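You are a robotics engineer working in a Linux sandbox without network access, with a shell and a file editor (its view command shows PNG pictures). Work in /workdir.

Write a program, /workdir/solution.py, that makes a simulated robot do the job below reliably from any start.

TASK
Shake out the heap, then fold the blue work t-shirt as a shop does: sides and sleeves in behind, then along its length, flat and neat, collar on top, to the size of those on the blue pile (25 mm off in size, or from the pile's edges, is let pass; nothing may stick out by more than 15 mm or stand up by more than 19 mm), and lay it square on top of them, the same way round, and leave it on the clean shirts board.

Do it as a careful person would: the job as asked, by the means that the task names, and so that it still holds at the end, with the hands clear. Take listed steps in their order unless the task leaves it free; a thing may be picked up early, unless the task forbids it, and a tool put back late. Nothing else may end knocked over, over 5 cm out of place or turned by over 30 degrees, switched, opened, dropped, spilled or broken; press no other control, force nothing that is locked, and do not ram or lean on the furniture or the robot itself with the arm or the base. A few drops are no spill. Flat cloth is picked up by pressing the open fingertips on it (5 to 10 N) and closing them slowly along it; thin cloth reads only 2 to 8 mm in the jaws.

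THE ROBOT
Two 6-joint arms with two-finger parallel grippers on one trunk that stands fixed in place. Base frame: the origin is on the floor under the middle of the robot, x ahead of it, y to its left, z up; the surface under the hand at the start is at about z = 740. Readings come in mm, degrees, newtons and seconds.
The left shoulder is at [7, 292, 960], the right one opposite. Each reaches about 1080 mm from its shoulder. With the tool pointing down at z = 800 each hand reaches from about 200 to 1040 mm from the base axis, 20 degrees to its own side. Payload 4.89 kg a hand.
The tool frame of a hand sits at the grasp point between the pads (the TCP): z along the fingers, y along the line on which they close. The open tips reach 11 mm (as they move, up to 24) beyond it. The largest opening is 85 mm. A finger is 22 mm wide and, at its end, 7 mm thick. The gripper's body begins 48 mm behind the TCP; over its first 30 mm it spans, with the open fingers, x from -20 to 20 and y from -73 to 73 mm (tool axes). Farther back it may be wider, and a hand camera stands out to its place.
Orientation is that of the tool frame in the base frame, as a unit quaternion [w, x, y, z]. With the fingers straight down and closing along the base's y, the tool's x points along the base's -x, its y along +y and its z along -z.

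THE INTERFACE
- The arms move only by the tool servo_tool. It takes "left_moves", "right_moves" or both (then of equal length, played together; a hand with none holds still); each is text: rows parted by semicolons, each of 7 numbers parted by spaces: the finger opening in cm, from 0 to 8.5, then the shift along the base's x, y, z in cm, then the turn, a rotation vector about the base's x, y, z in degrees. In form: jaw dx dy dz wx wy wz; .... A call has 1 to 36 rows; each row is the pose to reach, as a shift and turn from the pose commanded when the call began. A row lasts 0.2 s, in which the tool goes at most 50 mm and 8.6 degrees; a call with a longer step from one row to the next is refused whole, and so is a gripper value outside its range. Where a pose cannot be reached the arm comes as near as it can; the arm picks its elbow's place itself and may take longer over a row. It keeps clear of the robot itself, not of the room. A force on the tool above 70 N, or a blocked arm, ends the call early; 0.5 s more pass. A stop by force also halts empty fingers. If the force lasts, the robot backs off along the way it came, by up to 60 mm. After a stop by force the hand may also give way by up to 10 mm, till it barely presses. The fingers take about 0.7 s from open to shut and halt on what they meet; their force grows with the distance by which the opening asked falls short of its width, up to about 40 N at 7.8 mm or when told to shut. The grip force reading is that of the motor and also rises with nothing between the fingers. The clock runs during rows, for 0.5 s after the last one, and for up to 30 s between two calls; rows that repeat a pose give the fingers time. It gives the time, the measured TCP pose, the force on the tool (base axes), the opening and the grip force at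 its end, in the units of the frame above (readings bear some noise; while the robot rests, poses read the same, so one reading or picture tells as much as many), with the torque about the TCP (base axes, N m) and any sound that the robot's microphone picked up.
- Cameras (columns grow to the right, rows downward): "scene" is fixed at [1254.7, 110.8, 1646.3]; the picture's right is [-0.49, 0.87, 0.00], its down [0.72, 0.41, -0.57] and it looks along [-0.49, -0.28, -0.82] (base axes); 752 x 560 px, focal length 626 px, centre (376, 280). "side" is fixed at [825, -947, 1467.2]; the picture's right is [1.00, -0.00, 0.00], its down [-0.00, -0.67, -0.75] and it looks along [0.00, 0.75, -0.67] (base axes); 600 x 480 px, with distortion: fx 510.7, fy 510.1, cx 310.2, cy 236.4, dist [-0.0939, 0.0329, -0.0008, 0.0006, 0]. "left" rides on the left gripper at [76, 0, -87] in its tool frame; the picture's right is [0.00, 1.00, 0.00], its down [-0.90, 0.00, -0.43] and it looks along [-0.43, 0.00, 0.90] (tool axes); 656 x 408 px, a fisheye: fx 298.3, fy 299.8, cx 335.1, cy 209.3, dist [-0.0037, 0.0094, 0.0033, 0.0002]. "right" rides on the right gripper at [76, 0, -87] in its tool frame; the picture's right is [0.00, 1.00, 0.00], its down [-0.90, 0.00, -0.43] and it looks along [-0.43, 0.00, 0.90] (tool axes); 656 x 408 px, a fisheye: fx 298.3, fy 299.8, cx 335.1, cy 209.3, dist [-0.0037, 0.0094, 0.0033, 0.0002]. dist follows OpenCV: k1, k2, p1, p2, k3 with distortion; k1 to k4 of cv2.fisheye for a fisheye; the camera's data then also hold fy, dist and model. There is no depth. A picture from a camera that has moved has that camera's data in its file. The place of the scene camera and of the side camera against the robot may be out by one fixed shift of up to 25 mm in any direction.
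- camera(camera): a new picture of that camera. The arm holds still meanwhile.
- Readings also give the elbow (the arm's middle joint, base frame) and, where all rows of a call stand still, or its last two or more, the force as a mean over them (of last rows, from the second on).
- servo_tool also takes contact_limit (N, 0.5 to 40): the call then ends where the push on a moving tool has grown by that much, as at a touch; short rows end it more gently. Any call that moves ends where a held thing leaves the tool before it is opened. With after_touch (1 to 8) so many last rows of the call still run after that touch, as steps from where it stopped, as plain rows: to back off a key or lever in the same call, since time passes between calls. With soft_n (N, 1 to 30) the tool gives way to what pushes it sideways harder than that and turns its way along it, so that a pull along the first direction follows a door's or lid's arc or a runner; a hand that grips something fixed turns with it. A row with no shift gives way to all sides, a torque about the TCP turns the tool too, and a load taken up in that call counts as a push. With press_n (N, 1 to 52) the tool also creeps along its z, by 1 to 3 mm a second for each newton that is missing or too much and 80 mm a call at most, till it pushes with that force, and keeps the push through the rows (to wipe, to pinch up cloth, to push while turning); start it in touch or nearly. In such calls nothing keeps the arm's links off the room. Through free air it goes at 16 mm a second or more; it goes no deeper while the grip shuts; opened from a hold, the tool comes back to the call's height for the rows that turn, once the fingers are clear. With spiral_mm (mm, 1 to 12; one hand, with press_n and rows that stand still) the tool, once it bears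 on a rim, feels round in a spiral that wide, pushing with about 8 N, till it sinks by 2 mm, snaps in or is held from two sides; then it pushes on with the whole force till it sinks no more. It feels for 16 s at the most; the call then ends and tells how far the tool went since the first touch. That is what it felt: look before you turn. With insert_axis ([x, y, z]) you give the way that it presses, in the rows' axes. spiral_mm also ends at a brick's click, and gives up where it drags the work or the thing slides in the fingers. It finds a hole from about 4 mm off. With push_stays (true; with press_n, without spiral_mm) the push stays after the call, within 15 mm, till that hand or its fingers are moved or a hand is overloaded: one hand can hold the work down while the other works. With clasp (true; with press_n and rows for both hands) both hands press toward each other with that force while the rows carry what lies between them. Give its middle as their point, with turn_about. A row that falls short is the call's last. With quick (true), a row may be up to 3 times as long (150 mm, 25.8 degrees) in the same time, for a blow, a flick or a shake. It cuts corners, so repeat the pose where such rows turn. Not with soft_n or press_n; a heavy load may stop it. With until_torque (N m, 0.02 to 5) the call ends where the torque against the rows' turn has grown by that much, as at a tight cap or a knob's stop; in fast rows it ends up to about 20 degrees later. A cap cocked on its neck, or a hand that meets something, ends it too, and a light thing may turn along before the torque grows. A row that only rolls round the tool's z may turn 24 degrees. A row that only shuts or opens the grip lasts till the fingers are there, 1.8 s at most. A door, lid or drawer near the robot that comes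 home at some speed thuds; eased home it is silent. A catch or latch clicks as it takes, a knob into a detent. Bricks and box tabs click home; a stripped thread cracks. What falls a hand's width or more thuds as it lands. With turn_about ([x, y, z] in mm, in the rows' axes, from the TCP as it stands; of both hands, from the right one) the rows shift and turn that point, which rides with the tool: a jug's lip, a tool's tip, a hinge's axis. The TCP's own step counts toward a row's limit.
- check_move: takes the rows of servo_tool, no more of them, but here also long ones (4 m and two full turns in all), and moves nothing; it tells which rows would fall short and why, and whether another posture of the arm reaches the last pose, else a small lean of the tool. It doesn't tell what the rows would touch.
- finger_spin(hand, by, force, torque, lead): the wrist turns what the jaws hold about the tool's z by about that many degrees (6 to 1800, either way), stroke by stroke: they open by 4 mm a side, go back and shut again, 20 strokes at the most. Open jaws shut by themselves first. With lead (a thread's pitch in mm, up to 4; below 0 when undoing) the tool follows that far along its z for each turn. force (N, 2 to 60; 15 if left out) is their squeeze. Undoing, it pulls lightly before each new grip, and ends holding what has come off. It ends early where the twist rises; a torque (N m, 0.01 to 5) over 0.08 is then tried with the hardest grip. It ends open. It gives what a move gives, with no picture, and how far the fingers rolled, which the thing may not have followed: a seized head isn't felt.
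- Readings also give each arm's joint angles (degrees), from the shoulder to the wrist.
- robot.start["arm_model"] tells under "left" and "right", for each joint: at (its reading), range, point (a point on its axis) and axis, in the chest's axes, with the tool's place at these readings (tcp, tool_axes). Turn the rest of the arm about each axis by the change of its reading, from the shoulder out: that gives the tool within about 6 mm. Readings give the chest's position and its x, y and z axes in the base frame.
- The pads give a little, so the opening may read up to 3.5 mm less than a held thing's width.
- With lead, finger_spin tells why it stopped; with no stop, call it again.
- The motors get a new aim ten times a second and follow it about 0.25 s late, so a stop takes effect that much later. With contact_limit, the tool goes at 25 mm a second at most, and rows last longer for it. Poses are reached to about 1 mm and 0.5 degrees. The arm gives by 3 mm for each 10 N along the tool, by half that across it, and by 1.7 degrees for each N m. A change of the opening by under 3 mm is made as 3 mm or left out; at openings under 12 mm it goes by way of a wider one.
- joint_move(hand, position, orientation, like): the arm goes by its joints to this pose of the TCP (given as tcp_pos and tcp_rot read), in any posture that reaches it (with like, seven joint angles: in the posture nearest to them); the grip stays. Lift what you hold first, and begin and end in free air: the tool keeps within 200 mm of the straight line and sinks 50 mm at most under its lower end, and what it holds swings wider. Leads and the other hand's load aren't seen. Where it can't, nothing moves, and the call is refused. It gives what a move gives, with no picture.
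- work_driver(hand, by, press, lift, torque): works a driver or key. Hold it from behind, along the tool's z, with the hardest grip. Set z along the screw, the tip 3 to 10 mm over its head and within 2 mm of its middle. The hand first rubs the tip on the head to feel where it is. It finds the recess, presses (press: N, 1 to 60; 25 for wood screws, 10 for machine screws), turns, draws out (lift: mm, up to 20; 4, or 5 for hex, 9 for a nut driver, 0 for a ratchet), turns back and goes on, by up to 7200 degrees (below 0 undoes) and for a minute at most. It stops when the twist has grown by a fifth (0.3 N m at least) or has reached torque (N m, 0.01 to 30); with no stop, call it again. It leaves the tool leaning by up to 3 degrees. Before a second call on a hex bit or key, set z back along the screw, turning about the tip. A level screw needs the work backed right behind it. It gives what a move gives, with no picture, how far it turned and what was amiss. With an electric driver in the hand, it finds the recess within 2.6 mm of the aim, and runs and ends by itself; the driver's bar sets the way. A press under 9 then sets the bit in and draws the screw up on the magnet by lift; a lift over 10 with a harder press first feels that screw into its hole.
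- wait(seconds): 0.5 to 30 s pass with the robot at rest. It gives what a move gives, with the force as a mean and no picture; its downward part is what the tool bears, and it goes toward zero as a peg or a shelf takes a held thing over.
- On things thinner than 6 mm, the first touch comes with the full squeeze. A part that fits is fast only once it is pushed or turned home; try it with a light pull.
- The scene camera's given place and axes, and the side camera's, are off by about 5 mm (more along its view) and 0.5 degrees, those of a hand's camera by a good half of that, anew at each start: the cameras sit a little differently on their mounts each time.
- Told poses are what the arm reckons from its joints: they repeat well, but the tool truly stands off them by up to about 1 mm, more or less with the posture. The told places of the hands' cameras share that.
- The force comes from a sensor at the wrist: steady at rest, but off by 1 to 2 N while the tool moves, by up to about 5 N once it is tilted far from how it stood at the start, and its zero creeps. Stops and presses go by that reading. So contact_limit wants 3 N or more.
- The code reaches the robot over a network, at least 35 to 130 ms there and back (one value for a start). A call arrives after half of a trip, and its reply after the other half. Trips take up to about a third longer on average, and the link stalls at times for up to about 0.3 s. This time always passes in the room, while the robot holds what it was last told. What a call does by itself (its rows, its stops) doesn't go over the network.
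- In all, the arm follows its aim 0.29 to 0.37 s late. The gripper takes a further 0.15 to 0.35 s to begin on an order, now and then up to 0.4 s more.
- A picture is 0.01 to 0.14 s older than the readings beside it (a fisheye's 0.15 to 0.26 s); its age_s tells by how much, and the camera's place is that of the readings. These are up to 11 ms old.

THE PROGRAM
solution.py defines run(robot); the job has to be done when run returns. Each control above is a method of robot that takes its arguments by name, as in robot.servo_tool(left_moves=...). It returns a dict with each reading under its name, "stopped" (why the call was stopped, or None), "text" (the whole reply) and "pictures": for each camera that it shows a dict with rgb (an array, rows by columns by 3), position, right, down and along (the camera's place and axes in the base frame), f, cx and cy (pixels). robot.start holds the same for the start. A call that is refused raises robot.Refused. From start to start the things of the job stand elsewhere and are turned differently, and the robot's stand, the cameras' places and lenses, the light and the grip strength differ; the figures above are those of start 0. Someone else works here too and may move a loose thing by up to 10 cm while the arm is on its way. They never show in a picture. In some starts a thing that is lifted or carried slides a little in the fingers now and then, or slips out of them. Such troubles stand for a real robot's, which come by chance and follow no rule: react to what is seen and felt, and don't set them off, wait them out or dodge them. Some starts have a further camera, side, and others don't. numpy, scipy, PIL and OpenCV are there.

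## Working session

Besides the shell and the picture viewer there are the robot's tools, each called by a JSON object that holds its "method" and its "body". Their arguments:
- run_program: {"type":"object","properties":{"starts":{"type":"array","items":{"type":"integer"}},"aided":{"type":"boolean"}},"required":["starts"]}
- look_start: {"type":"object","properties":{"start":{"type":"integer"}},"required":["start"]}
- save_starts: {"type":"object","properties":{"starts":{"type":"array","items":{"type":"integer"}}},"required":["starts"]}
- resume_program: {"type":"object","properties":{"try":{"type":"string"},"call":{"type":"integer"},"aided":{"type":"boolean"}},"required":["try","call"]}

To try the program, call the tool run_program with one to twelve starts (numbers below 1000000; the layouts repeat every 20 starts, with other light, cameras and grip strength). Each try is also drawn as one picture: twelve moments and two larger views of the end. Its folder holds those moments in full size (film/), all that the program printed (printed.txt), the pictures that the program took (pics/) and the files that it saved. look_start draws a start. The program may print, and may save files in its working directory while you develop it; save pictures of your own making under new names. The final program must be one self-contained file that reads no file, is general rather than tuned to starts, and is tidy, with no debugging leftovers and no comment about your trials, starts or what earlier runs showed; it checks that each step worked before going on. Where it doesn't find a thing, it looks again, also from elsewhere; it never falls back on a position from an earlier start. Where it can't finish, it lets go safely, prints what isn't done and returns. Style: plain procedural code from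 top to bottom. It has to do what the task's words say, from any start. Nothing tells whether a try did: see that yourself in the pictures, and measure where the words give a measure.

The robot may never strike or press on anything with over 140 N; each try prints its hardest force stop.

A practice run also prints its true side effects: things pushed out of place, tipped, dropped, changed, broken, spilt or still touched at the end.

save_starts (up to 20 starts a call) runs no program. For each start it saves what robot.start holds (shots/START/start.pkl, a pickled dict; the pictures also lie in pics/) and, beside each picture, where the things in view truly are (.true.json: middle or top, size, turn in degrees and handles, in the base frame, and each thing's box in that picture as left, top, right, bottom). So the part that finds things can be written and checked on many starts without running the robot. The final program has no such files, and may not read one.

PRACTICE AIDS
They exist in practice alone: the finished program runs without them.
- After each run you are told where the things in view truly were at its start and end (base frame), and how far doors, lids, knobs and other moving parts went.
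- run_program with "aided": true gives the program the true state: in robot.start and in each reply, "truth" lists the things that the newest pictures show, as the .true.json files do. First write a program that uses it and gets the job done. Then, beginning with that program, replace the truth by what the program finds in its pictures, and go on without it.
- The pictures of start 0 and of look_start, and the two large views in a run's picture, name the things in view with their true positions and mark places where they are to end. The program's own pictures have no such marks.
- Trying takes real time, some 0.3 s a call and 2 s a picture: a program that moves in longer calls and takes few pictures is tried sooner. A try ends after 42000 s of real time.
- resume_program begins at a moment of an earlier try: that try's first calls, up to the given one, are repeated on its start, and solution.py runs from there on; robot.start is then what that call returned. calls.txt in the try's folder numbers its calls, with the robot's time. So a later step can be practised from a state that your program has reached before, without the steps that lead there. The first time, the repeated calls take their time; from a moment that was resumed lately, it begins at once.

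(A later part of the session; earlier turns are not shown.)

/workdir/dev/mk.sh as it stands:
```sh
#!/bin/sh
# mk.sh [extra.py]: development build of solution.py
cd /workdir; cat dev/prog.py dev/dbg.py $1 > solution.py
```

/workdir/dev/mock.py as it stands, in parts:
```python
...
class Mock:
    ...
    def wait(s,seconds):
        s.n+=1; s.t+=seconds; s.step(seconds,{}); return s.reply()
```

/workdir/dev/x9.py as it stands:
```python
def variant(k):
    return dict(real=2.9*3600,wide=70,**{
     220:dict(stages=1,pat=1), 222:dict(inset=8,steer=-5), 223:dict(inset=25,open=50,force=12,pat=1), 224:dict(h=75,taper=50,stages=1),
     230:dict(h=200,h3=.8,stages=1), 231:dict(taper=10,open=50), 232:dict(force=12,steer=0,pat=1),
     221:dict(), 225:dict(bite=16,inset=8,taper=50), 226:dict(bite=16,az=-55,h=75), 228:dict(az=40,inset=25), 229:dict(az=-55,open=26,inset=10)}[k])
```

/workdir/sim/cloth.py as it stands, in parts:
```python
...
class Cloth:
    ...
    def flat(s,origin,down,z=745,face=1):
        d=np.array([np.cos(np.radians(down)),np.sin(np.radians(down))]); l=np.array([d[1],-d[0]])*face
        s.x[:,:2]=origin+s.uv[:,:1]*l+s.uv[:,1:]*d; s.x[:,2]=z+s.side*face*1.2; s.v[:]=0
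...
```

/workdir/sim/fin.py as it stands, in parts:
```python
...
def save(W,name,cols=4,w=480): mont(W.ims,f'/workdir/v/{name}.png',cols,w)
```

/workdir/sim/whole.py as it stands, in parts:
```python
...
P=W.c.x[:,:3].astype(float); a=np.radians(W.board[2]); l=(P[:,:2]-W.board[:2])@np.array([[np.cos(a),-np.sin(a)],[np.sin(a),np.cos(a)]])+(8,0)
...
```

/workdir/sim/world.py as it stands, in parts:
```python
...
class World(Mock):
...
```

```bash
cd /workdir; cat dev/dbg.py; cat sim/whole.py; cat sim/part.py; ls sim dev
```

```text
# ---- development helpers
import time, traceback, os
IDS={0: (556, 70, 587), 1: (554, 85, 508), 2: (601, 135, 620), 3: (548, 121, 538), 4: (550, 106, 518), 5: (589, 113, 600), 6: (553, 97, 572), 7: (550, 106, 518), 8: (538, 156, 585), 9: (650, 181, 572), 10: (592, 139, 568), 11: (549, 111, 548), 12: (605, 155, 549), 13: (556, 73, 569), 14: (549, 115, 664), 15: (541, 148, 538), 16: (540, 153, 517), 17: (557, 63, 504), 18: (576, 174, 699), 19: (554, 86, 647)}
VAR={}; D=SimpleNamespace(n=0,im=None,k=0,file=None,limit=1e9,tr=None)
class Enough(BaseException): pass
def begin(robot):
    D.t0=time.time(); D.file=open('log.txt','w'); D.cpu=time.process_time()
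    name=os.path.basename(os.getcwd()); D.start=int(name.split('start')[1]) if 'start' in name else 0
    VAR.update(variant(D.start)); note(name,VAR,time.strftime('%H:%M:%S'))
def note(*a): print('     ',*a,file=D.file,flush=True)
def log(tag='',cam=None):
    import inspect
    D.n+=1; r={**S.last,**(cam or {})}; who='>'.join(f.function for f in inspect.stack(0)[2:5][::-1] if f.function not in('run','work','<listcomp>','<module>','send'))
    extra=[l for l in r['text'].split('\n') if not l.startswith(('t:','left_','right_','chest','left joints','right joints','truth'))] if 'photo' not in str(tag) else []
    if cam: print(f"{D.n:3d} {tag}",file=D.file,flush=True)
    else: print(f"{D.n:3d} [{time.time()-D.t0:5.0f}s t={r['t']:.1f}] {who} {tag or ''}", *(f"{h[0]}:{np.round(here(h)[:6]).astype(int).tolist()} F{np.round(r[h+'_wrist_force'],1).tolist()} w{r[h+'_width']} g{r[h+'_finger_force']:.0f}".replace(', ',',') for h in HANDS),*extra,file=D.file,flush=True)
    t=r.get('truth') or []; t=t['things'] if isinstance(t,dict) else t
    for x in t:
        if 'own_corners' in x and 'photo' in str(tag): note('   T',str(np.array(x['own_corners']+[x['neck']]).astype(int).tolist()).replace(', ',','),x['lies_open'],x['top_z'])
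    if r['t']>VAR.get('limit',1e9) or time.time()-D.t0>VAR.get('real',1e9): raise Enough()
def peek(*cams):
    for c in cams:
        if c in S.robot.start['pictures'] or c!='side':
            try: log('photo '+c,S.robot.camera(camera=c))
            except S.robot.Refused: pass
def show(tone,patch):
    D.k+=1; D.name=f'map{D.k:02d}_{D.n:03d}.png'; D.im=np.ascontiguousarray(np.clip(tone[...,::-1]*160,0,255).astype(np.uint8))
    cv2.drawContours(D.im,cv2.findContours(np.uint8(patch),cv2.RETR_EXTERNAL,cv2.CHAIN_APPROX_NONE)[0],-1,(0,255,255),1); mark()
def glance(tone,found):
    D.k+=1; im=np.ascontiguousarray(np.clip(tone[...,::-1]**.6*220,0,255).astype(np.uint8))
    for f in found: cv2.drawContours(im,cv2.findContours(np.uint8(f),cv2.RETR_EXTERNAL,cv2.CHAIN_APPROX_NONE)[0],-1,(0,255,255),1)
    D.side=im[::-1,::-1]; cv2.imwrite(f'tip{D.k:02d}_{D.n:03d}.png',D.side)
def mark(*pts,size=3):
    if D.im is None: return
    for p in pts: cv2.circle(D.im,tuple(int(round(v)) for v in ((p-CORNER)/CELL)[::-1]),size,(0,0,255),-1)
    cv2.imwrite(D.name,D.im[::-1,::-1])
def study(p,hand):
    if not VAR.get('study',1): return
    o=OTHER[hand]; move(75,**{o:[over_table(450*SIDE[o])],hand:[changed(here(hand),(0,0,max(0,200-here(hand)[2])))]}); peek('scene','side')
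    for dx,dy in ((-70,0),(50,0),(-10,120),(-10,-120))[:VAR.get('views',4)]:
        move(75,rest=2,**{hand:[spot(min(p[0]+dx,900),p[1]+dy-40*SIDE[hand]*0,250,-90*SIDE[hand],jaw=85)]}); peek(hand)
def extra():
    if not VAR.get('pat'): return
    a=heading(S.pile.yaw); o=left_of(a)
    for u,v in ((-130,118),(-130,-118),(0,-118),(0,118)):
        p=S.pile.middle+u*a+v*o
        move(70,right=[spot(*p,S.top+up,S.pile.yaw-90,jaw=60) for up in (75,35)])
        send({'right':[(60,0,0,-d,0,0,0) for d in (20,42)]},contact_limit=6); move(right=[changed(here('right'),60*Z)]); peek('right')
    study(S.pile.middle,'right')
def variant(k): return {}
work=run
def run(robot):
    try: work(robot)
    except Enough: note('time limit')
    except Exception: note(traceback.format_exc()); print(traceback.format_exc()[-300:])
    note('end',time.strftime('%H:%M:%S'),'cpu',round(time.process_time()-D.cpu,1))
"""whole.py layout heap [layers] [VAR dict]: run the development build in my stand-in"""
import sys,os,time; sys.path[:0]=['/workdir/sim','/workdir/dev']
from world import World; from mont import mont; import numpy as np, glob
k,hp=int(sys.argv[1]),int(sys.argv[2]); NL=int(sys.argv[3]) if len(sys.argv)>3 else 1; d=f'/tmp/w/{hp}_start{k}'; os.system(f'rm -rf {d}'); os.makedirs(d); os.chdir(d)
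W=World(k,layers=NL); W.c.x[:]=np.load(f'/workdir/sim/heap{NL}_{hp}.npy')
G={}; exec(open('/workdir/dev/prog.py').read()+open('/workdir/dev/dbg.py').read(),G)
var=eval(sys.argv[4]) if len(sys.argv)>4 else {}; G['variant']=lambda k:{'limit':300,**var}
def peek(*c):
    import cv2; G['D'].k+=1; cv2.imwrite(f"map{G['D'].k:02d}_{G['D'].n:03d}.png",np.hstack([i[:308,108:412] for i in W.shots(kinds='fs')]))
G['peek']=peek; G['run'](W)
P=W.c.x[:,:3].astype(float); a=np.radians(W.board[2]); l=(P[:,:2]-W.board[:2])@np.array([[np.cos(a),-np.sin(a)],[np.sin(a),np.cos(a)]])+(8,0)
print('t',round(W.t),'board',np.round(W.board),'along',l[:,0].min().round(),l[:,0].max().round(),'across',l[:,1].min().round(),l[:,1].max().round(),'top',P[:,2].max().round())
mont(sorted(glob.glob('map*.png'))[5:],f'/workdir/v/m{hp}.png',5,400)
"""part.py layout cfg VAR: from a flat shirt, with vision"""
import sys; sys.path.insert(0,'/workdir/sim'); from fin import *; from cfg import CFG; import glob
k=int(sys.argv[1]); tag=os.environ.get('TAG','p'); d=f'/tmp/w/{tag}_start{k}'; os.system(f'rm -rf {d}'); os.makedirs(d); os.chdir(d); t0=time.time()
W=World(k,**CFG[sys.argv[2]]); W.c.x[:,:2]+=(0,-20)
G={}; exec(open('/workdir/dev/prog.py').read()+open('/workdir/dev/dbg.py').read(),G); S=G['S']
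var=eval(sys.argv[3]) if len(sys.argv)>3 else {}; G['variant']=lambda k:{'limit':300,'study':0,**var}; W.ims=[]
G['peek']=lambda *c:W.ims.append(np.hstack([W.draw(v)[:,:,::-1] for v in (view((725,150,2400),(725,150,740),f=760,w=560,h=240,up=(1,0,0)),view((-900,150,1100),(725,150,880),f=760,w=560,h=240))])) if 'scene' in c else 0
lay=G['lay_from_side']
def skip(*a): G['lay_from_side']=lay
def cheat(): W.c.flat((850,S.hem_y+670),-90,face=var.get('face',1)); W.still=0; W.wait(.5)
G['lay_from_side']=skip; G['shake_out']=cheat; ms=G['measure_strip']; fo=G['fold_onto_pile']
def ms2():
    print('strip top',W.c.x[:,2].max().round(),np.round(W.truth()[0]['own_corners']).astype(int).tolist()); np.save(f'/tmp/w/{tag}_strip.npy',W.c.x); G['peek']('scene'); return ms()
def fo2(s):
    W.catch=var.get('catch',9); fo(s); W.wait(.6); a=np.radians(W.board[2]); score(W,G['SimpleNamespace'](pile=G['SimpleNamespace'](middle=np.array(W.board[:2])-8*np.array([np.cos(a),np.sin(a)]),yaw=W.board[2])),f'{tag} {var} {time.time()-t0:.0f}s'); cv2.imwrite(f'/tmp/w/{tag}_end.png',W.ims.pop())
nb=G['nudge_board']
def nb2(d):
    a=np.radians(W.board[2]); W.board[0]+=d*np.cos(a); W.board[1]+=d*np.sin(a); nb(d)
G['nudge_board']=nb2; G['measure_strip']=ms2; G['fold_onto_pile']=fo2
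G['run'](W); print('t',round(W.t),'board',np.round(W.board)); save(W,tag,2,900)
dev:
c1.py
c2.py
dbg.py
e1.py
e2.py
e3.py
e4.py
geo.py
kin.py
lib0.py
lib1.py
mk.sh
mock.py
mont.py
prog.py
prog_011.py
rm.py
tops.py
x7.py
x8.py
x9.py

sim:
cfg.py
cloth.py
fin.py
heap1_0.npy
heap1_1.npy
heap1_2.npy
heap1_3.npy
jit.py
part.py
strip1_0.1.npy
strip1_0.3.npy
strip1_0.8.npy
strip2_0.3.npy
strip_a.npy
strip_b.npy
strip_c.npy
strip_d.npy
strip_e.npy
whole.py
world.py
x.py
## shirt geometry (fitted): hem 475, length 650 from collar chord; (lateral,down): neck pt (78,0), shoulder seam (208,65), sleeve tip (372,177), cuff low (288,293), armpit (225,265). truth sleeve corner is 30 mm in from tip.
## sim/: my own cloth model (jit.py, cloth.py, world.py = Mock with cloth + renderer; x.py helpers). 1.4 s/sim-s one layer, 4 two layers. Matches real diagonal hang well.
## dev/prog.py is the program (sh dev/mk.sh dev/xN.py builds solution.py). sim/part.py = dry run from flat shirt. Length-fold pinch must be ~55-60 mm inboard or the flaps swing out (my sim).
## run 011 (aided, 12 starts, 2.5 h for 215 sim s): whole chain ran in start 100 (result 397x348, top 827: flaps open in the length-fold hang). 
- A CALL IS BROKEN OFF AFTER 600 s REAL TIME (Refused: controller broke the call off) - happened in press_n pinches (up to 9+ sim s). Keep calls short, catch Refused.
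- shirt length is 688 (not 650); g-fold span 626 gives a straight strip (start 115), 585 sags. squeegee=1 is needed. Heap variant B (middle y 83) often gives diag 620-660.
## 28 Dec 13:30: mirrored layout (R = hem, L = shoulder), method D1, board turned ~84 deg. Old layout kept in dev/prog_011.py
```

```bash
cd /workdir; cat sim/world.py | head -120; cat sim/cfg.py; sed -n 1,80p sim/cloth.py
```

```text
"""stand-in robot with my cloth model and a plain renderer"""
import sys; sys.path[:0]=['/workdir/sim','/workdir/dev']
from cloth import *; from mock import *; from geo import project
import json
TEX=np.zeros((700,800),np.uint8); cv2.putText(TEX,'CHAIR REPAIRS',(310,305),0,.8,255,3); cv2.polylines(TEX,[np.array([[425,150],[420,215],[375,215],[400,215],[400,255],[370,268],[400,255],[430,268]])],0,255,9)
RIB=np.zeros((700,800),np.uint8); cv2.ellipse(RIB,(400,0),(78,72),0,0,180,255,3); cv2.ellipse(RIB,(400,0),(98,92),0,0,180,255,2)
SEAM=np.zeros((700,800),np.uint8)
for g in(1,-1): cv2.line(SEAM,(400+g*208,65),(400+g*237,272),255,2)
def rays(p):
    h,w=p['rgb'].shape[:2]; u,v=np.meshgrid((np.arange(w)-p['cx'])/p['f'],(np.arange(h)-p['cy'])/p.get('fy',p['f']))
    if p.get('model')=='fisheye':
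        r=np.hypot(u,v)+1e-9; t=r.copy(); k=p['dist']
        for _ in range(4): q=t*t; t=r/(1+q*(k[0]+q*(k[1]+q*(k[2]+q*k[3]))))
        u,v,z=u/r*np.sin(t),v/r*np.sin(t),np.cos(t)
    else: z=np.ones_like(u)
    d=u[...,None]*p['right']+v[...,None]*p['down']+z[...,None]*p['along']; return d/np.linalg.norm(d,axis=2,keepdims=True)
def view(eye,at,w=480,h=400,f=520,up=(0,0,1)):
    a=np.subtract(at,eye)*1.; a/=np.linalg.norm(a); r=np.cross(a,up); r/=np.linalg.norm(r)
    return dict(rgb=np.zeros((h,w,3)),position=np.array(eye,float),along=a,right=r,down=np.cross(a,r),f=f,cx=w/2,cy=h/2)
PILE=np.array([(-186,-143),(153,-143),(186,-78),(173,0),(186,78),(153,143),(-186,143)],np.float32)
class World(Mock):
    def __init__(s,k,**kw):
        s.c=Cloth(**kw); s.c.flat((900,0),90); s.grip={h:[] for h in SIDE}; s.F={h:np.zeros(3) for h in SIDE}; s.film=[]; s.every=0; s.still=0; s.all_layers=True
        th=[t for f in('scene','side') for t in(json.load(open(f'/workdir/shots/{k}/pics/000_{f}.true.json'))['things'] if f in pickle.load(open(f'/workdir/shots/{k}/start.pkl','rb'))['pictures'] else [])]
        b=[t for t in th if 'board' in t['name']][0]; s.board=[*b['top'][:2],(b['yaw']+180)%180-90]
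        super().__init__(k); s.q={h:s.p[h].copy() for h in SIDE}; s.Q=copy.deepcopy(s.R); s.ww=dict(s.w); s.hist=[]; s.tf=0
    def truth(s):
        c=s.c; P=c.x[:,:3]
        return [dict(name='blue work t-shirt',centre=P.mean(0).tolist(),top_z=int(P[:,2].max()),lies_open=0,neck=c.at(0,13).tolist(),own_corners=[c.at(*p).tolist() for p in[(237,688),(-237,688),(-347,160),(347,160)]])]
    def width(s,h): return max(s.ww[h],3.) if s.grip[h] else s.ww[h]
    def reply(s,*a,**k):
        r=super().reply(*a,**k)
        for h in SIDE: r[h+'_wrist_force']=list(s.F[h]); r[h+'_finger_force']=38. if s.w[h]<1 else 0.
        return r
    def take(s,h,press=True):
        P,R,w=s.q[h],s.Q[h],s.ww[h]; out=[]; tip=P+R[:,2]*(24.2-57+np.sqrt(57**2-(w/2-5)**2)); floor=740
        a=np.radians(s.board[2]); d=tip[:2]-s.board[:2]
        if abs(d@(np.cos(a),np.sin(a)))<186 and abs(d@(-np.sin(a),np.cos(a)))<143: floor=788
        if press and tip[2]<floor+22:
            for e in(8,-8):
                for f in(0,.8,-.8):
                    o=tip+R[:,1]*f*w/2+R[:,0]*e; o[2]=floor+45; hits=s.c.ray(o,np.array([0,0,-1.]),0,46)[:getattr(s,'catch',9)]
                    for j,(t,i,b) in enumerate(hits):
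                        up=s.c.h*(len(hits)-j-.5); out.append([i,b,None,np.array([e,np.sign(f)*(up+3),20-(w*.36+up if f==0 else 0)]),5000 if f==0 else 60])
        else:
            for e in(8,-8):
                for z in(18,0):
                    hits=s.c.ray(P+R[:,0]*e+R[:,2]*z,R[:,1],-w/2,w/2)
                    for j,(t,i,b) in enumerate(hits): out.append([i,b,None,np.array([e,(j-(len(hits)-1)/2)*s.c.h,z]),5000])
        for g in out: g[2]=R.T@(np.array(g[1])@s.c.x[s.c.T[g[0]],:3]-P)
        if getattr(s,'tell',0): print('take',h,press,sorted({tuple(np.round(np.array(g[1])@s.c.uv[s.c.T[g[0]]],-1).astype(int).tolist()) for g in out}))
        s.grip[h]=out; s.w0=getattr(s,'w0',{}); s.w0[h]=w
    def step(s,dt,kw):
        c=s.c; n=round(dt/.003); x,y,a=s.board; c.boxes=c.boxes[:2]+[((x,y,729),a,(198,153,20),.5),((x-8*np.cos(np.radians(a)),y-8*np.sin(np.radians(a)),748),a,(190,147,40),c.mu)]
        p0,R0,_=s.prev; rv={h:Rot.from_matrix(s.R[h]@R0[h].T).as_rotvec() for h in SIDE}; F={h:0 for h in SIDE}
        for i0 in range(0,n,5):
            m=min(5,n-i0); u=(i0+m)/n; Gi=[];Gw=[];A=[];B=[];own=[]
            def spots(h):
                f=min(1,s.ww[h]/s.w0[h]); f=np.array([f,f,1-np.sqrt(1-f*f)]); return np.array([s.q[h]+s.Q[h]@(g[2]*f+g[3]*(1-f)) for g in s.grip[h]])
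            for h in SIDE:
                if s.w[h]<s.ww[h]-1 and not s.grip[h] and (s.w[h]<12 or kw.get('press_n')) and s.ww[h]>12: s.take(h,bool(kw.get('press_n')))
                if s.w[h]>12 and s.w[h]>s.ww[h] and s.grip[h] and s.ww[h]>8: s.grip[h]=[]; s.still=0
                if s.grip[h]: A+=list(spots(h))
                k=1-np.exp(-m*.003/.09); s.q[h]=s.q[h]+k*(p0[h]+u*(s.p[h]-p0[h])-s.q[h]); aim=cv2.Rodrigues(rv[h]*u)[0]@R0[h]
                s.Q[h]=cv2.Rodrigues(cv2.Rodrigues(aim@s.Q[h].T)[0]*k)[0]@s.Q[h]; s.ww[h]+=np.clip(s.w[h]-s.ww[h],-(60 if s.grip[h] else 120)*m*.003,120*m*.003)
                if s.grip[h]: B+=list(spots(h)); Gi+=[c.T[g[0]] for g in s.grip[h]]; Gw+=[(*g[1],g[4]/c.m) for g in s.grip[h]]; own+=[h]*len(s.grip[h])
            Gv=(np.array(B)-A)/(m*.003) if A else np.zeros((0,3))
            if abs(Gv).max(initial=0)>1 or np.percentile(abs(c.v),99)>12: s.still=0
            s.still+=m*.003
            if s.still<.4:
                a=(i32(Gi).reshape(-1,3),v4(np.reshape(Gw,(-1,4))),v4(np.reshape(A,(-1,3))),v4(Gv))
                for _ in range(m): f=c.step(*a)
                for h in SIDE: s.F[h]=s.F[h]*.8+.2*f[[o==h for o in own]].sum(0) if own else np.zeros(3)
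        if s.every and s.t-s.tf>=s.every-.01: s.tf=s.t; s.film.append((s.t,c.x.copy(),copy.deepcopy(s.q),copy.deepcopy(s.Q),list(s.board)))
    def draw(s,p,frame=None,tint=True):
        c=s.c; _,x,q,Q,board=frame or (0,c.x,s.q,s.Q,s.board); d=rays(p); o=p['position']; H,Wd=d.shape[:2]; im=np.zeros((H,Wd,3),np.float32); im[:]=(190,200,205); zb=np.full((H,Wd),1e5,np.float32)
        def plane(ax,v,col,inside=lambda P:True):
            t=(v-o[ax])/(d[...,ax]+1e-12); m=(t>0)&(t<zb)&inside(o+t[...,None]*d); im[m]=col; zb[m]=t[m]
        plane(2,0,(32,38,62)); plane(0,1400,(195,210,220)); plane(2,740,(150,155,150),lambda P:(abs(P[...,0]-985)<400)&(abs(P[...,1])<760))
        a=np.radians(board[2]); M=np.array([[np.cos(a),-np.sin(a)],[np.sin(a),np.cos(a)]])
        plane(2,749,(215,170,110),lambda P:(abs((P[...,:2]-board[:2])@M)<(195,150)).all(-1))
        def pile(P):
            l=(P[...,:2]-board[:2])@M+(8,0); v=abs(l[...,1]); return (l[...,0]>-186)&(v<143)&(l[...,0]<np.interp(v,[0,78,143],[173,186,153]))
        for z in(755,766,777): plane(2,z,(25,45,80),pile)
        plane(2,788,(84,116,150),pile)
        uv,ok=project(p,x[:,:3]); P=v4(np.c_[uv,np.where(ok,np.linalg.norm(x[:,:3]-o,axis=1),0)]); N=np.zeros((c.n,3)); tn=np.cross(x[c.T[:,1],:3]-x[c.T[:,0],:3],x[c.T[:,2],:3]-x[c.T[:,0],:3])
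        for k in range(3): np.add.at(N,c.T[:,k],tn)
        N/=np.linalg.norm(N,axis=1,keepdims=True)+1e-9; out=aligned((H*Wd,4)); idb=np.full(H*Wd,-1,np.int32); z0=zb.copy()
        raster(P,v4(np.c_[c.uv,abs(N@(.3,.35,.887))]),c.T,len(c.T),zb,out,idb,Wd,H); m=idb>=0; A=out[m]; front=idb[m]%2==0
        col=np.where(front[:,None]|(not tint),(84,116,150),(60,135,130)); ij=(np.clip(A[:,1],0,699).astype(int),np.clip(400-A[:,0],0,799).astype(int))
        outer=front&(c.layer[idb[m]//2]==0); col[outer&(TEX[ij]>0)]=235; col[(outer&(RIB[ij]>0))|(SEAM[ij]>0)]=(45,75,115); im.reshape(-1,3)[m]=col*(.55+.5*A[:,2:3])*(1 if tint or p['along'][2]<-.3 else .6)
        if tint: u=out[:,:2].reshape(H,Wd,2); im[((cv2.dilate(u,np.ones((2,2)))-cv2.erode(u,np.ones((2,2)))).max(2)>22)&m.reshape(H,Wd)]*=.5
        im=np.clip(im,0,255).astype(np.uint8)
        for h in SIDE:
            for g in(1,-1):
                w=(s.ww[h] if frame is None else 4)/2+4; e,ok=project(p,[q[h]+Q[h]@(0,g*w,20),q[h]+Q[h]@(0,g*(w+8),-48)])
                if ok.all(): cv2.line(im,*[tuple(v) for v in e.astype(int).tolist()],(25,25,25),int(np.clip(12*p['f']/np.linalg.norm(q[h]-o),2,40)))
        return im
    def servo_tool(s,**kw):
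        if not kw.get('turn_about'): return super().servo_tool(**kw)
        r=np.array([r.split() for r in kw['left_moves'].split(';')],float); piv=s.p['right']+kw['turn_about']; T={h:s.p[h]+24*s.R[h][:,2] for h in SIDE}; l=T['left']-T['right']; l[2]=0; half=161 if np.linalg.norm(l)<400 else 206; l/=np.linalg.norm(l)
        p0={h:s.p[h]-l*((T[h]-[*s.board[:2],0])@l-SIDE[h]*half) for h in SIDE}; print('clasp gaps',[round(float((s.p[h]-p0[h])@l*SIDE[h]),1) for h in SIDE]); out={}
        for h in SIDE: out[h+'_moves']='; '.join(' '.join(map(str,(0,*(piv+10*q[1:4]+Rot.from_rotvec(q[4:],degrees=True).apply(p0[h]-piv)-s.p[h])/10,*q[4:]))) for q in r)
        on=np.median(s.c.x[:,2])>775; st=s.step; s.step=lambda *a:None; Mock.servo_tool(s,**out); del s.step; s.q=copy.deepcopy(s.p); s.Q=copy.deepcopy(s.R)
        M=Rot.from_rotvec(r[-1,4:],degrees=True); s.board=[*(piv+10*r[-1,1:4]+M.apply([*s.board[:2],piv[2]]-piv))[:2],s.board[2]+r[-1,6]]
        if on: s.c.x[:,:3]=piv+10*r[-1,1:4]+M.apply(s.c.x[:,:3]-piv)
        return s.reply()
    def camera(s,camera):
        s.n+=1; p=dict(s.start['pictures'][camera])
        if camera in SIDE:
            R=s.Q[camera]; p.update(position=s.q[camera]+R@(76,0,-87),right=R[:,1],down=R@(-.903,0,-.43),along=R@(-.43,0,.903))
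        p['rgb']=cv2.GaussianBlur(s.draw(p,tint=False),(0,0),.8); return {k:v for k,v in s.reply(pics={camera:p}).items() if k in('pictures','text','stopped','truth')}
    def shots(s,frame=None,kinds='tf'):
        V={'t':view((850,200,2400),(850,200,740),f=760,w=520,h=340,up=(1,0,0)),'f':view((-1200,200,1500),(650,200,1100),f=760,w=520,h=340),'s':view((750,2300,1250),(750,200,1000),f=1000,w=520,h=340),'p':view((760,-245,2000),(760,-245,788),f=900,w=520,h=340,up=(0,1,0))}
        return [s.draw(V[k],frame)[:,:,::-1].copy() for k in kinds]
def f_(p): return p['f']
CFG={'a':dict(bend=.4,comp=.02,h=3.),'b':dict(bend=.4,comp=.005,h=3.),'c':dict(bend=.3,comp=.03,h=3.,cell=16),'d':dict(bend=.15,comp=.01,h=3.,ks=80.),'e':dict(layers=2,bend=.2,comp=.01,h=3.)}
"""my own rough cloth model (mm, s, kg, mN) for designing motions"""
import numpy as np, cv2
from scipy.spatial import Delaunay
from jit import jit, aligned
def v4(a):
    a=np.asarray(a,float); o=aligned((len(a),4)); o[:,:a.shape[1]]=a; return o
def i32(a): return np.ascontiguousarray(a,np.int32)
@jit
def advance(x:'V',v:'V',n:'i',E:'I',L:'V',ne:'i',Bi:'I',Bk:'V',nb:'i',acc:'V',Ci:'I',Cw:'V',Cn:'V',nc:'i',Gi:'I',Gw:'V',Gp:'V',Gv:'V',Gf:'V',ng:'i',box:'V',nbox:'i',dt:'f',ks:'f',kd:'f',h:'f',mu:'f',ns:'i',nrm:'V',air:'f',comp:'f'):
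    for i in range(n):
        q=dot(v[i],nrm[i])
        acc[i]=(0,0,-9810)-v[i]*0.35-nrm[i]*(q*(abs(q)+300.)*air)
    for j in range(nb):
        k=j*4
        a=Bi[k]; b=Bi[k+1]; c=Bi[k+2]; d=Bi[k+3]; w=Bk[j]
        u=(x[b]-x[a]+(v[b]-v[a])*0.004)*Y(w)+(x[c]-x[a]+(v[c]-v[a])*0.004)*Z(w)+(x[d]-x[a]+(v[d]-v[a])*0.004)*W(w)
        acc[a]-=u*X(w); acc[b]-=u*Y(w); acc[c]-=u*Z(w); acc[d]-=u*W(w)
    for it in range(ns):
        for i in range(n): v[i]+=acc[i]*dt
        for j in range(ne):
            a=E[j*2]; b=E[j*2+1]
            u=x[b]-x[a]; l=sqrt(sq(u)); u=u/l
            l-=L[j]; u=u*(max(l,l*comp)*ks+dot(v[b]-v[a],u)*kd)
            v[a]+=u; v[b]-=u
        for j in range(nc):
            k=j*4
            a=Ci[k]; b=Ci[k+1]; c=Ci[k+2]; d=Ci[k+3]; w=Cw[j]; m=Cn[j]
            g=dot((x[b]-x[a])*Y(w)+(x[c]-x[a])*Z(w)+(x[d]-x[a])*W(w),m)-h
            if g>1.2: continue
            u=v[a]*X(w)+v[b]*Y(w)+v[c]*Z(w)+v[d]*W(w); q=dot(u,m)
            if g<0.: g=g*0.06
            p=-g/dt-q
            if p>0.:
                u=u-m*q; l=sqrt(sq(u))+0.0001
                u=(m*p-u*min(1.,mu*p/l))/(sq(w)+W(w)*W(w))
                v[a]+=u*X(w); v[b]+=u*Y(w); v[c]+=u*Z(w); v[d]+=u*W(w)
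        for j in range(ng):
            k=j*3
            a=Gi[k]; b=Gi[k+1]; c=Gi[k+2]; w=Gw[j]; Gp[j]+=Gv[j]*dt
            u=(Gp[j]-x[a]*X(w)-x[b]*Y(w)-x[c]*Z(w))*(0.15/dt)+(Gv[j]-v[a]*X(w)-v[b]*Y(w)-v[c]*Z(w))*0.3
            u=u*min(1.,dt*W(w)/(sqrt(sq(u))+0.001)); Gf[j]+=u; v[a]+=u*X(w); v[b]+=u*Y(w); v[c]+=u*Z(w)
        for j in range(nbox):
            o=box[j*5]; ex=box[j*5+1]; ey=box[j*5+2]; sz=box[j*5+3]; bm=box[j*5+4]; top=Z(o)+Z(sz)+3.
            for i in range(n):
                if Z(x[i])>top: continue
                u=x[i]-o; r=dot(u,ex)*(1,0,0)+dot(u,ey)*(0,1,0)+Z(u)*(0,0,1); e=max(abs(r)-sz+W(sz),0.); l=sqrt(sq(e))+0.0001; g=l-W(sz)-1.
                if g>1.5: continue
                e=e*r/(abs(r)+0.0001)/l; m=ex*X(e)+ey*Y(e)+(0,0,1)*Z(e)
                if g<0.: g=g*0.06
                q=dot(v[i],m); p=-g/dt-q
                if p>0.:
                    u=v[i]-m*q; l=sqrt(sq(u))+0.0001
                    v[i]+=m*p-u*min(1.,bm*p/l)
        for i in range(n): x[i]+=v[i]*dt
    return 0
@jit
def edges(x:'V',E:'I',mid:'V',key:'F',ne:'i',far:'f',span:'f',Ci:'I',Cw:'V',Cn:'V',nc:'i',cap:'i'):
    for i in range(ne):
        o=mid[i]; lim=key[i]+W(o)+span+far; r=W(o)+far; a=E[i*2]; b=E[i*2+1]; p=x[b]-x[a]; pp=sq(p)
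        for j in range(i+1,ne):
            if key[j]>lim: break
            q=mid[j]; t=r+W(q)
            if sq(q-o)>t*t: continue
            c=E[j*2]; d=E[j*2+1]
            if a==c or a==d or b==c or b==d: continue
            q=x[d]-x[c]; u=x[a]-x[c]; pq=dot(p,q); qq=sq(q); den=pp*qq-pq*pq
            if den<0.004*pp*qq: continue
            s=(pq*dot(q,u)-qq*dot(p,u))/den
            if s<-0.08 or s>1.08: continue
            t=(pp*dot(q,u)-pq*dot(p,u))/den
            if t<-0.08 or t>1.08: continue
            u=u+p*s-q*t; l=sqrt(sq(u))
            if l<far and l>0.02 and nc<cap:
                k=nc*4; Ci[k]=a; Ci[k+1]=b; Ci[k+2]=c; Ci[k+3]=d; Cn[nc]=u/l
                Cw[nc]=(1.-s)*(1,0,0)+s*(0,1,0)+(t-1.)*(0,0,1)-t*Cw[cap]; nc+=1
    return nc
@jit
def faces(x:'V',T:'I',mid:'V',lo:'I',hi:'I',order:'I',xs:'V',nt:'i',far:'f',Ci:'I',Cw:'V',Cn:'V',nc:'i',cap:'i'):
    for i in range(nt):
        o=mid[i]; r=W(o)+far; r=r*r; b=T[i*3]; c=T[i*3+1]; d=T[i*3+2]; p=x[c]-x[b]; q=x[d]-x[b]; m=cross(p,q); mm=sq(m)+0.001; l=sqrt(mm)
```

```bash
cd /workdir; cat > /tmp/mkheap.py <<'E'
import sys; sys.path[:0]=['/workdir/sim','/workdir/dev']
from world import *
for hp in (0,1):
    W=World(0); c=W.c; rng=np.random.default_rng(hp)
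    c.flat((0,0),90); P=c.x[:,:3].copy(); P-=P.mean(0)
    # drop it from a twisted, upright pose
    R=Rot.from_euler('xz',[80,rng.uniform(0,360)],degrees=True); P=R.apply(P); a=P[:,2]/300*(1+hp)
    P[:,0],P[:,1]=P[:,0]*np.cos(a)-P[:,1]*np.sin(a),P[:,0]*np.sin(a)+P[:,1]*np.cos(a); P[:,:2]*=.97
    P+=(850,130,760-P[:,2].min()); c.x[:,:3]=P; c.v[:]=0; c.v[:,:2]=-(P[:,:2]-(850,130))*1.5; W.still=0; W.wait(2)
    print(c.x[:,:3].min(0),c.x[:,:3].max(0)); np.save(f'/workdir/sim/heap1_{hp}.npy',c.x)
E
python3 /tmp/mkheap.py; (timeout 500 python3 sim/whole.py 0 0 1 "dict(study=0,wide=70)" > /tmp/o0.txt 2>&1 &) ; timeout 500 python3 sim/whole.py 3 1 1 "dict(study=0,wide=70)" > /tmp/o1.txt 2>&1; sleep 20; cat /tmp/o0.txt /tmp/o1.txt; grep -v '^ *[0-9]' /tmp/w/0_start0/log.txt | head -60;  grep -v '^ *[0-9]' /tmp/w/1_start3/log.txt | head -60
```

```text
Traceback (most recent call last):
  File "/workdir/sim/whole.py", line 5, in <module>
    W=World(k,layers=NL); W.c.x[:]=np.load(f'/workdir/sim/heap{NL}_{hp}.npy')
                          ~~~~~^^^
ValueError: could not broadcast input array from shape (828,4) into shape (875,4)
Traceback (most recent call last):
  File "/workdir/sim/whole.py", line 5, in <module>
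    W=World(k,layers=NL); W.c.x[:]=np.load(f'/workdir/sim/heap{NL}_{hp}.npy')
                          ~~~~~^^^
ValueError: could not broadcast input array from shape (828,4) into shape (875,4)Traceback (most recent call last):
  File "/tmp/mkheap.py", line 9, in <module>
    P+=(850,130,760-P[:,2].min()); c.x[:,:3]=P; c.v[:]=0; c.v[:,:2]=-(P[:,:2]-(850,130))*1.5; W.still=0; W.wait(2)
                                                                                                         ~~~~~~^^^
  File "/workdir/dev/mock.py", line 69, in wait
    s.n+=1; s.t+=seconds; s.step(seconds,{}); return s.reply()
                          ~~~~~~^^^^^^^^^^^^
  File "/workdir/sim/world.py", line 55, in step
    p0,R0,_=s.prev; rv={h:Rot.from_matrix(s.R[h]@R0[h].T).as_rotvec() for h in SIDE}; F={h:0 for h in SIDE}
            ^^^^^^
AttributeError: 'World' object has no attribute 'prev'
grep: /tmp/w/0_start0/log.txt: No such file or directory
grep: /tmp/w/1_start3/log.txt: No such file or directory
```

```bash
cd /workdir; sed -i "s/W.still=0; W.wait(2)/W.still=0; W.prev=(copy.deepcopy(W.p),copy.deepcopy(W.R),0); W.wait(2)/" /tmp/mkheap.py; python3 /tmp/mkheap.py; (timeout 500 python3 sim/whole.py 0 0 1 "dict(study=0,wide=70)" > /tmp/o0.txt 2>&1 &) ; timeout 500 python3 sim/whole.py 3 1 1 "dict(study=0,wide=70)" > /tmp/o1.txt 2>&1; sleep 20; cat /tmp/o0.txt /tmp/o1.txt; grep -v '^ *[0-9]' /tmp/w/0_start0/log.txt | head -60;  grep -v '^ *[0-9]' /tmp/w/1_start3/log.txt | head -60
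```

```text
[ 718.76794 -124.88403  740.9999 ] [984.9338  285.3712  838.39056]
[813.5605    17.194614 740.9999  ] [977.5774 203.13   843.9249]
         T [[769,226,740],[926,-83,751],[822,247,769],[845,-22,758],[814,-26,771]] 0 838
         T [[769,226,740],[926,-83,751],[822,247,769],[845,-22,758],[814,-26,771]] 0 838
         T [[769,226,740],[926,-83,751],[822,247,769],[845,-22,758],[814,-26,771]] 0 838
      pile 40.0 [ 942.4 -378.8] 14.0 392 292
      pile 40.0 [ 941.  -378.2] 14.0 393 292
      pile 48.59928198580811 [ 939.9 -380.3] 14.0 385 287
      pile 48.59928198580811 [ 940.2 -380. ] 14.0 386 286
      pile 47.26386841118663 [ 939.9 -380. ] 14.0 386 287
      edge 585.0 top 59.26386841118663 clear -173.21771665979628
         T [[769,226,740],[926,-83,751],[822,247,769],[845,-22,758],[814,-26,771]] 0 838
         T [[769,226,740],[926,-83,751],[822,247,769],[845,-22,758],[814,-26,771]] 0 838
         T [[566,-81,1188],[683,-210,1296],[712,-42,1084],[625,-155,1311],[602,-153,1345]] 0 1494
         T [[570,-86,1186],[686,-213,1299],[721,-52,1085],[627,-157,1312],[605,-155,1346]] 0 1494
         T [[569,-83,1186],[689,-209,1297],[718,-39,1086],[627,-157,1309],[606,-154,1345]] 0 1494
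      end [ 712.  -51. 1089.] share 0.87
      length 371
         T [[553,76,1059],[565,181,1227],[642,104,1644],[572,172,1317],[605,110,1330]] 0 1684
         T [[557,46,1060],[574,164,1222],[642,102,1644],[581,157,1313],[611,95,1330]] 0 1684
         T [[554,69,1059],[572,180,1225],[642,103,1644],[579,170,1315],[609,108,1330]] 0 1684
      end [ 561.   64. 1064.] share 0.94
      length 588
         T [[969,-100,796],[739,197,803],[996,472,748],[805,226,801],[826,251,791]] 0 849
      collar [ 970.  183. -163.] error 2.83
         T [[641,63,1289],[613,96,1687],[707,148,1324],[638,97,1619],[605,86,1572]] 0 1699
         T [[636,80,1269],[623,92,1687],[722,140,1357],[644,76,1616],[617,49,1602]] 0 1715
         T [[602,76,1278],[619,104,1678],[736,135,1372],[609,81,1620],[581,65,1600]] 0 1696
         T [[570,150,1285],[617,114,1673],[706,102,1364],[589,90,1638],[559,80,1607]] 0 1702
         T [[575,137,1299],[612,110,1676],[708,126,1340],[580,53,1626],[603,68,1590]] 0 1704
      end [ 584.   48. 1299.] share 0.9
         T [[525,57,1331],[629,123,1641],[744,128,1338],[568,66,1643],[615,76,1562]] 0 1697
         T [[530,89,1323],[616,122,1646],[729,97,1330],[557,62,1646],[616,80,1563]] 0 1699
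      end [ 716.  101. 1297.] share 1.02
      length 362
         T [[639,-166,974],[619,-77,1318],[680,-108,1638],[573,-107,1339],[600,-111,1422]] 0 1688
         T [[587,-86,979],[655,-89,1330],[677,-123,1641],[628,-46,1316],[615,-74,1427]] 0 1688
      end [ 644. -137.  993.] share 1.08
      length 656
         T [[983,495,740],[891,184,775],[1035,-72,774],[851,233,797],[888,101,772]] 0 825
      collar [872. 227.   4.] error 3.71
         T [[587,200,1444],[643,62,1550],[636,100,1254],[680,53,1581],[650,68,1528]] 0 1690
         T [[549,34,1450],[678,117,1556],[664,103,1263],[679,158,1625],[672,121,1543]] 0 1685
         T [[577,-15,1445],[673,143,1557],[641,122,1260],[655,173,1596],[680,145,1518]] 0 1682
         T [[557,0,1440],[662,127,1545],[589,104,1256],[640,146,1566],[690,133,1491]] 0 1683
      end [ 665.  183. 1262.] share 1.2
         T [[651,-42,1476],[625,136,1553],[585,38,1285],[624,168,1583],[679,150,1504]] 0 1683
         T [[519,22,1472],[659,115,1547],[593,98,1270],[696,127,1579],[686,64,1488]] 0 1683
      end [ 580.   82. 1265.] share 0.96
      length 386
         T [[594,-76,1022],[605,-111,1344],[622,-92,1673],[612,-86,1266],[591,-165,1374]] 0 1679
         T [[931,117,740],[875,76,823],[891,150,833],[913,53,795],[876,31,771]] 0 845
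         T [[927,116,740],[863,68,815],[898,150,851],[904,64,802],[872,37,769]] 0 851
         T [[917,125,740],[849,80,806],[878,123,856],[891,63,787],[868,44,752]] 0 863
      pile 40.0 [ 906.4 -338.9] 16.0 392 292
      pile 40.0 [ 904.3 -338.7] 16.1 393 292
      pile 48.4870341362248 [ 903.9 -340.5] 16.0 386 287
      pile 48.4870341362248 [ 904.1 -340. ] 16.1 386 287
      pile 47.74787416265634 [ 904. -340.] 16.1 387 287
      edge 585.0 top 59.74787416265634 clear -127.82939664284311
         T [[935,106,740],[829,80,801],[874,99,858],[896,42,791],[834,51,750]] 0 870
         T [[935,106,740],[829,80,801],[874,99,858],[896,42,791],[834,51,750]] 0 870
         T [[711,-97,1415],[593,-107,1430],[584,-78,1467],[662,-143,1452],[609,-121,1374]] 0 1521
         T [[706,-109,1423],[607,-119,1433],[575,-78,1474],[653,-163,1466],[589,-146,1377]] 0 1521
         T [[694,-108,1422],[586,-113,1429],[585,-77,1480],[643,-153,1461],[623,-143,1376]] 0 1521
         T [[692,-126,1418],[604,-122,1459],[589,-76,1482],[655,-163,1461],[616,-140,1392]] 0 1518
         T [[717,-124,1424],[611,-122,1446],[594,-63,1484],[653,-175,1460],[584,-97,1406]] 0 1520
      end [ 618.  -85. 1369.] share 0.96
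      length 80
         T [[692,99,1639],[630,102,1614],[668,56,1649],[630,98,1594],[591,140,1661]] 0 1700
         T [[693,140,1652],[627,126,1595],[684,79,1628],[651,111,1590],[591,113,1670]] 0 1689
```

```bash
cd /workdir; pkill -f whole.py; sh dev/mk.sh dev/x9.py; python3 -c "import solution"
```

```text
(no output)
```

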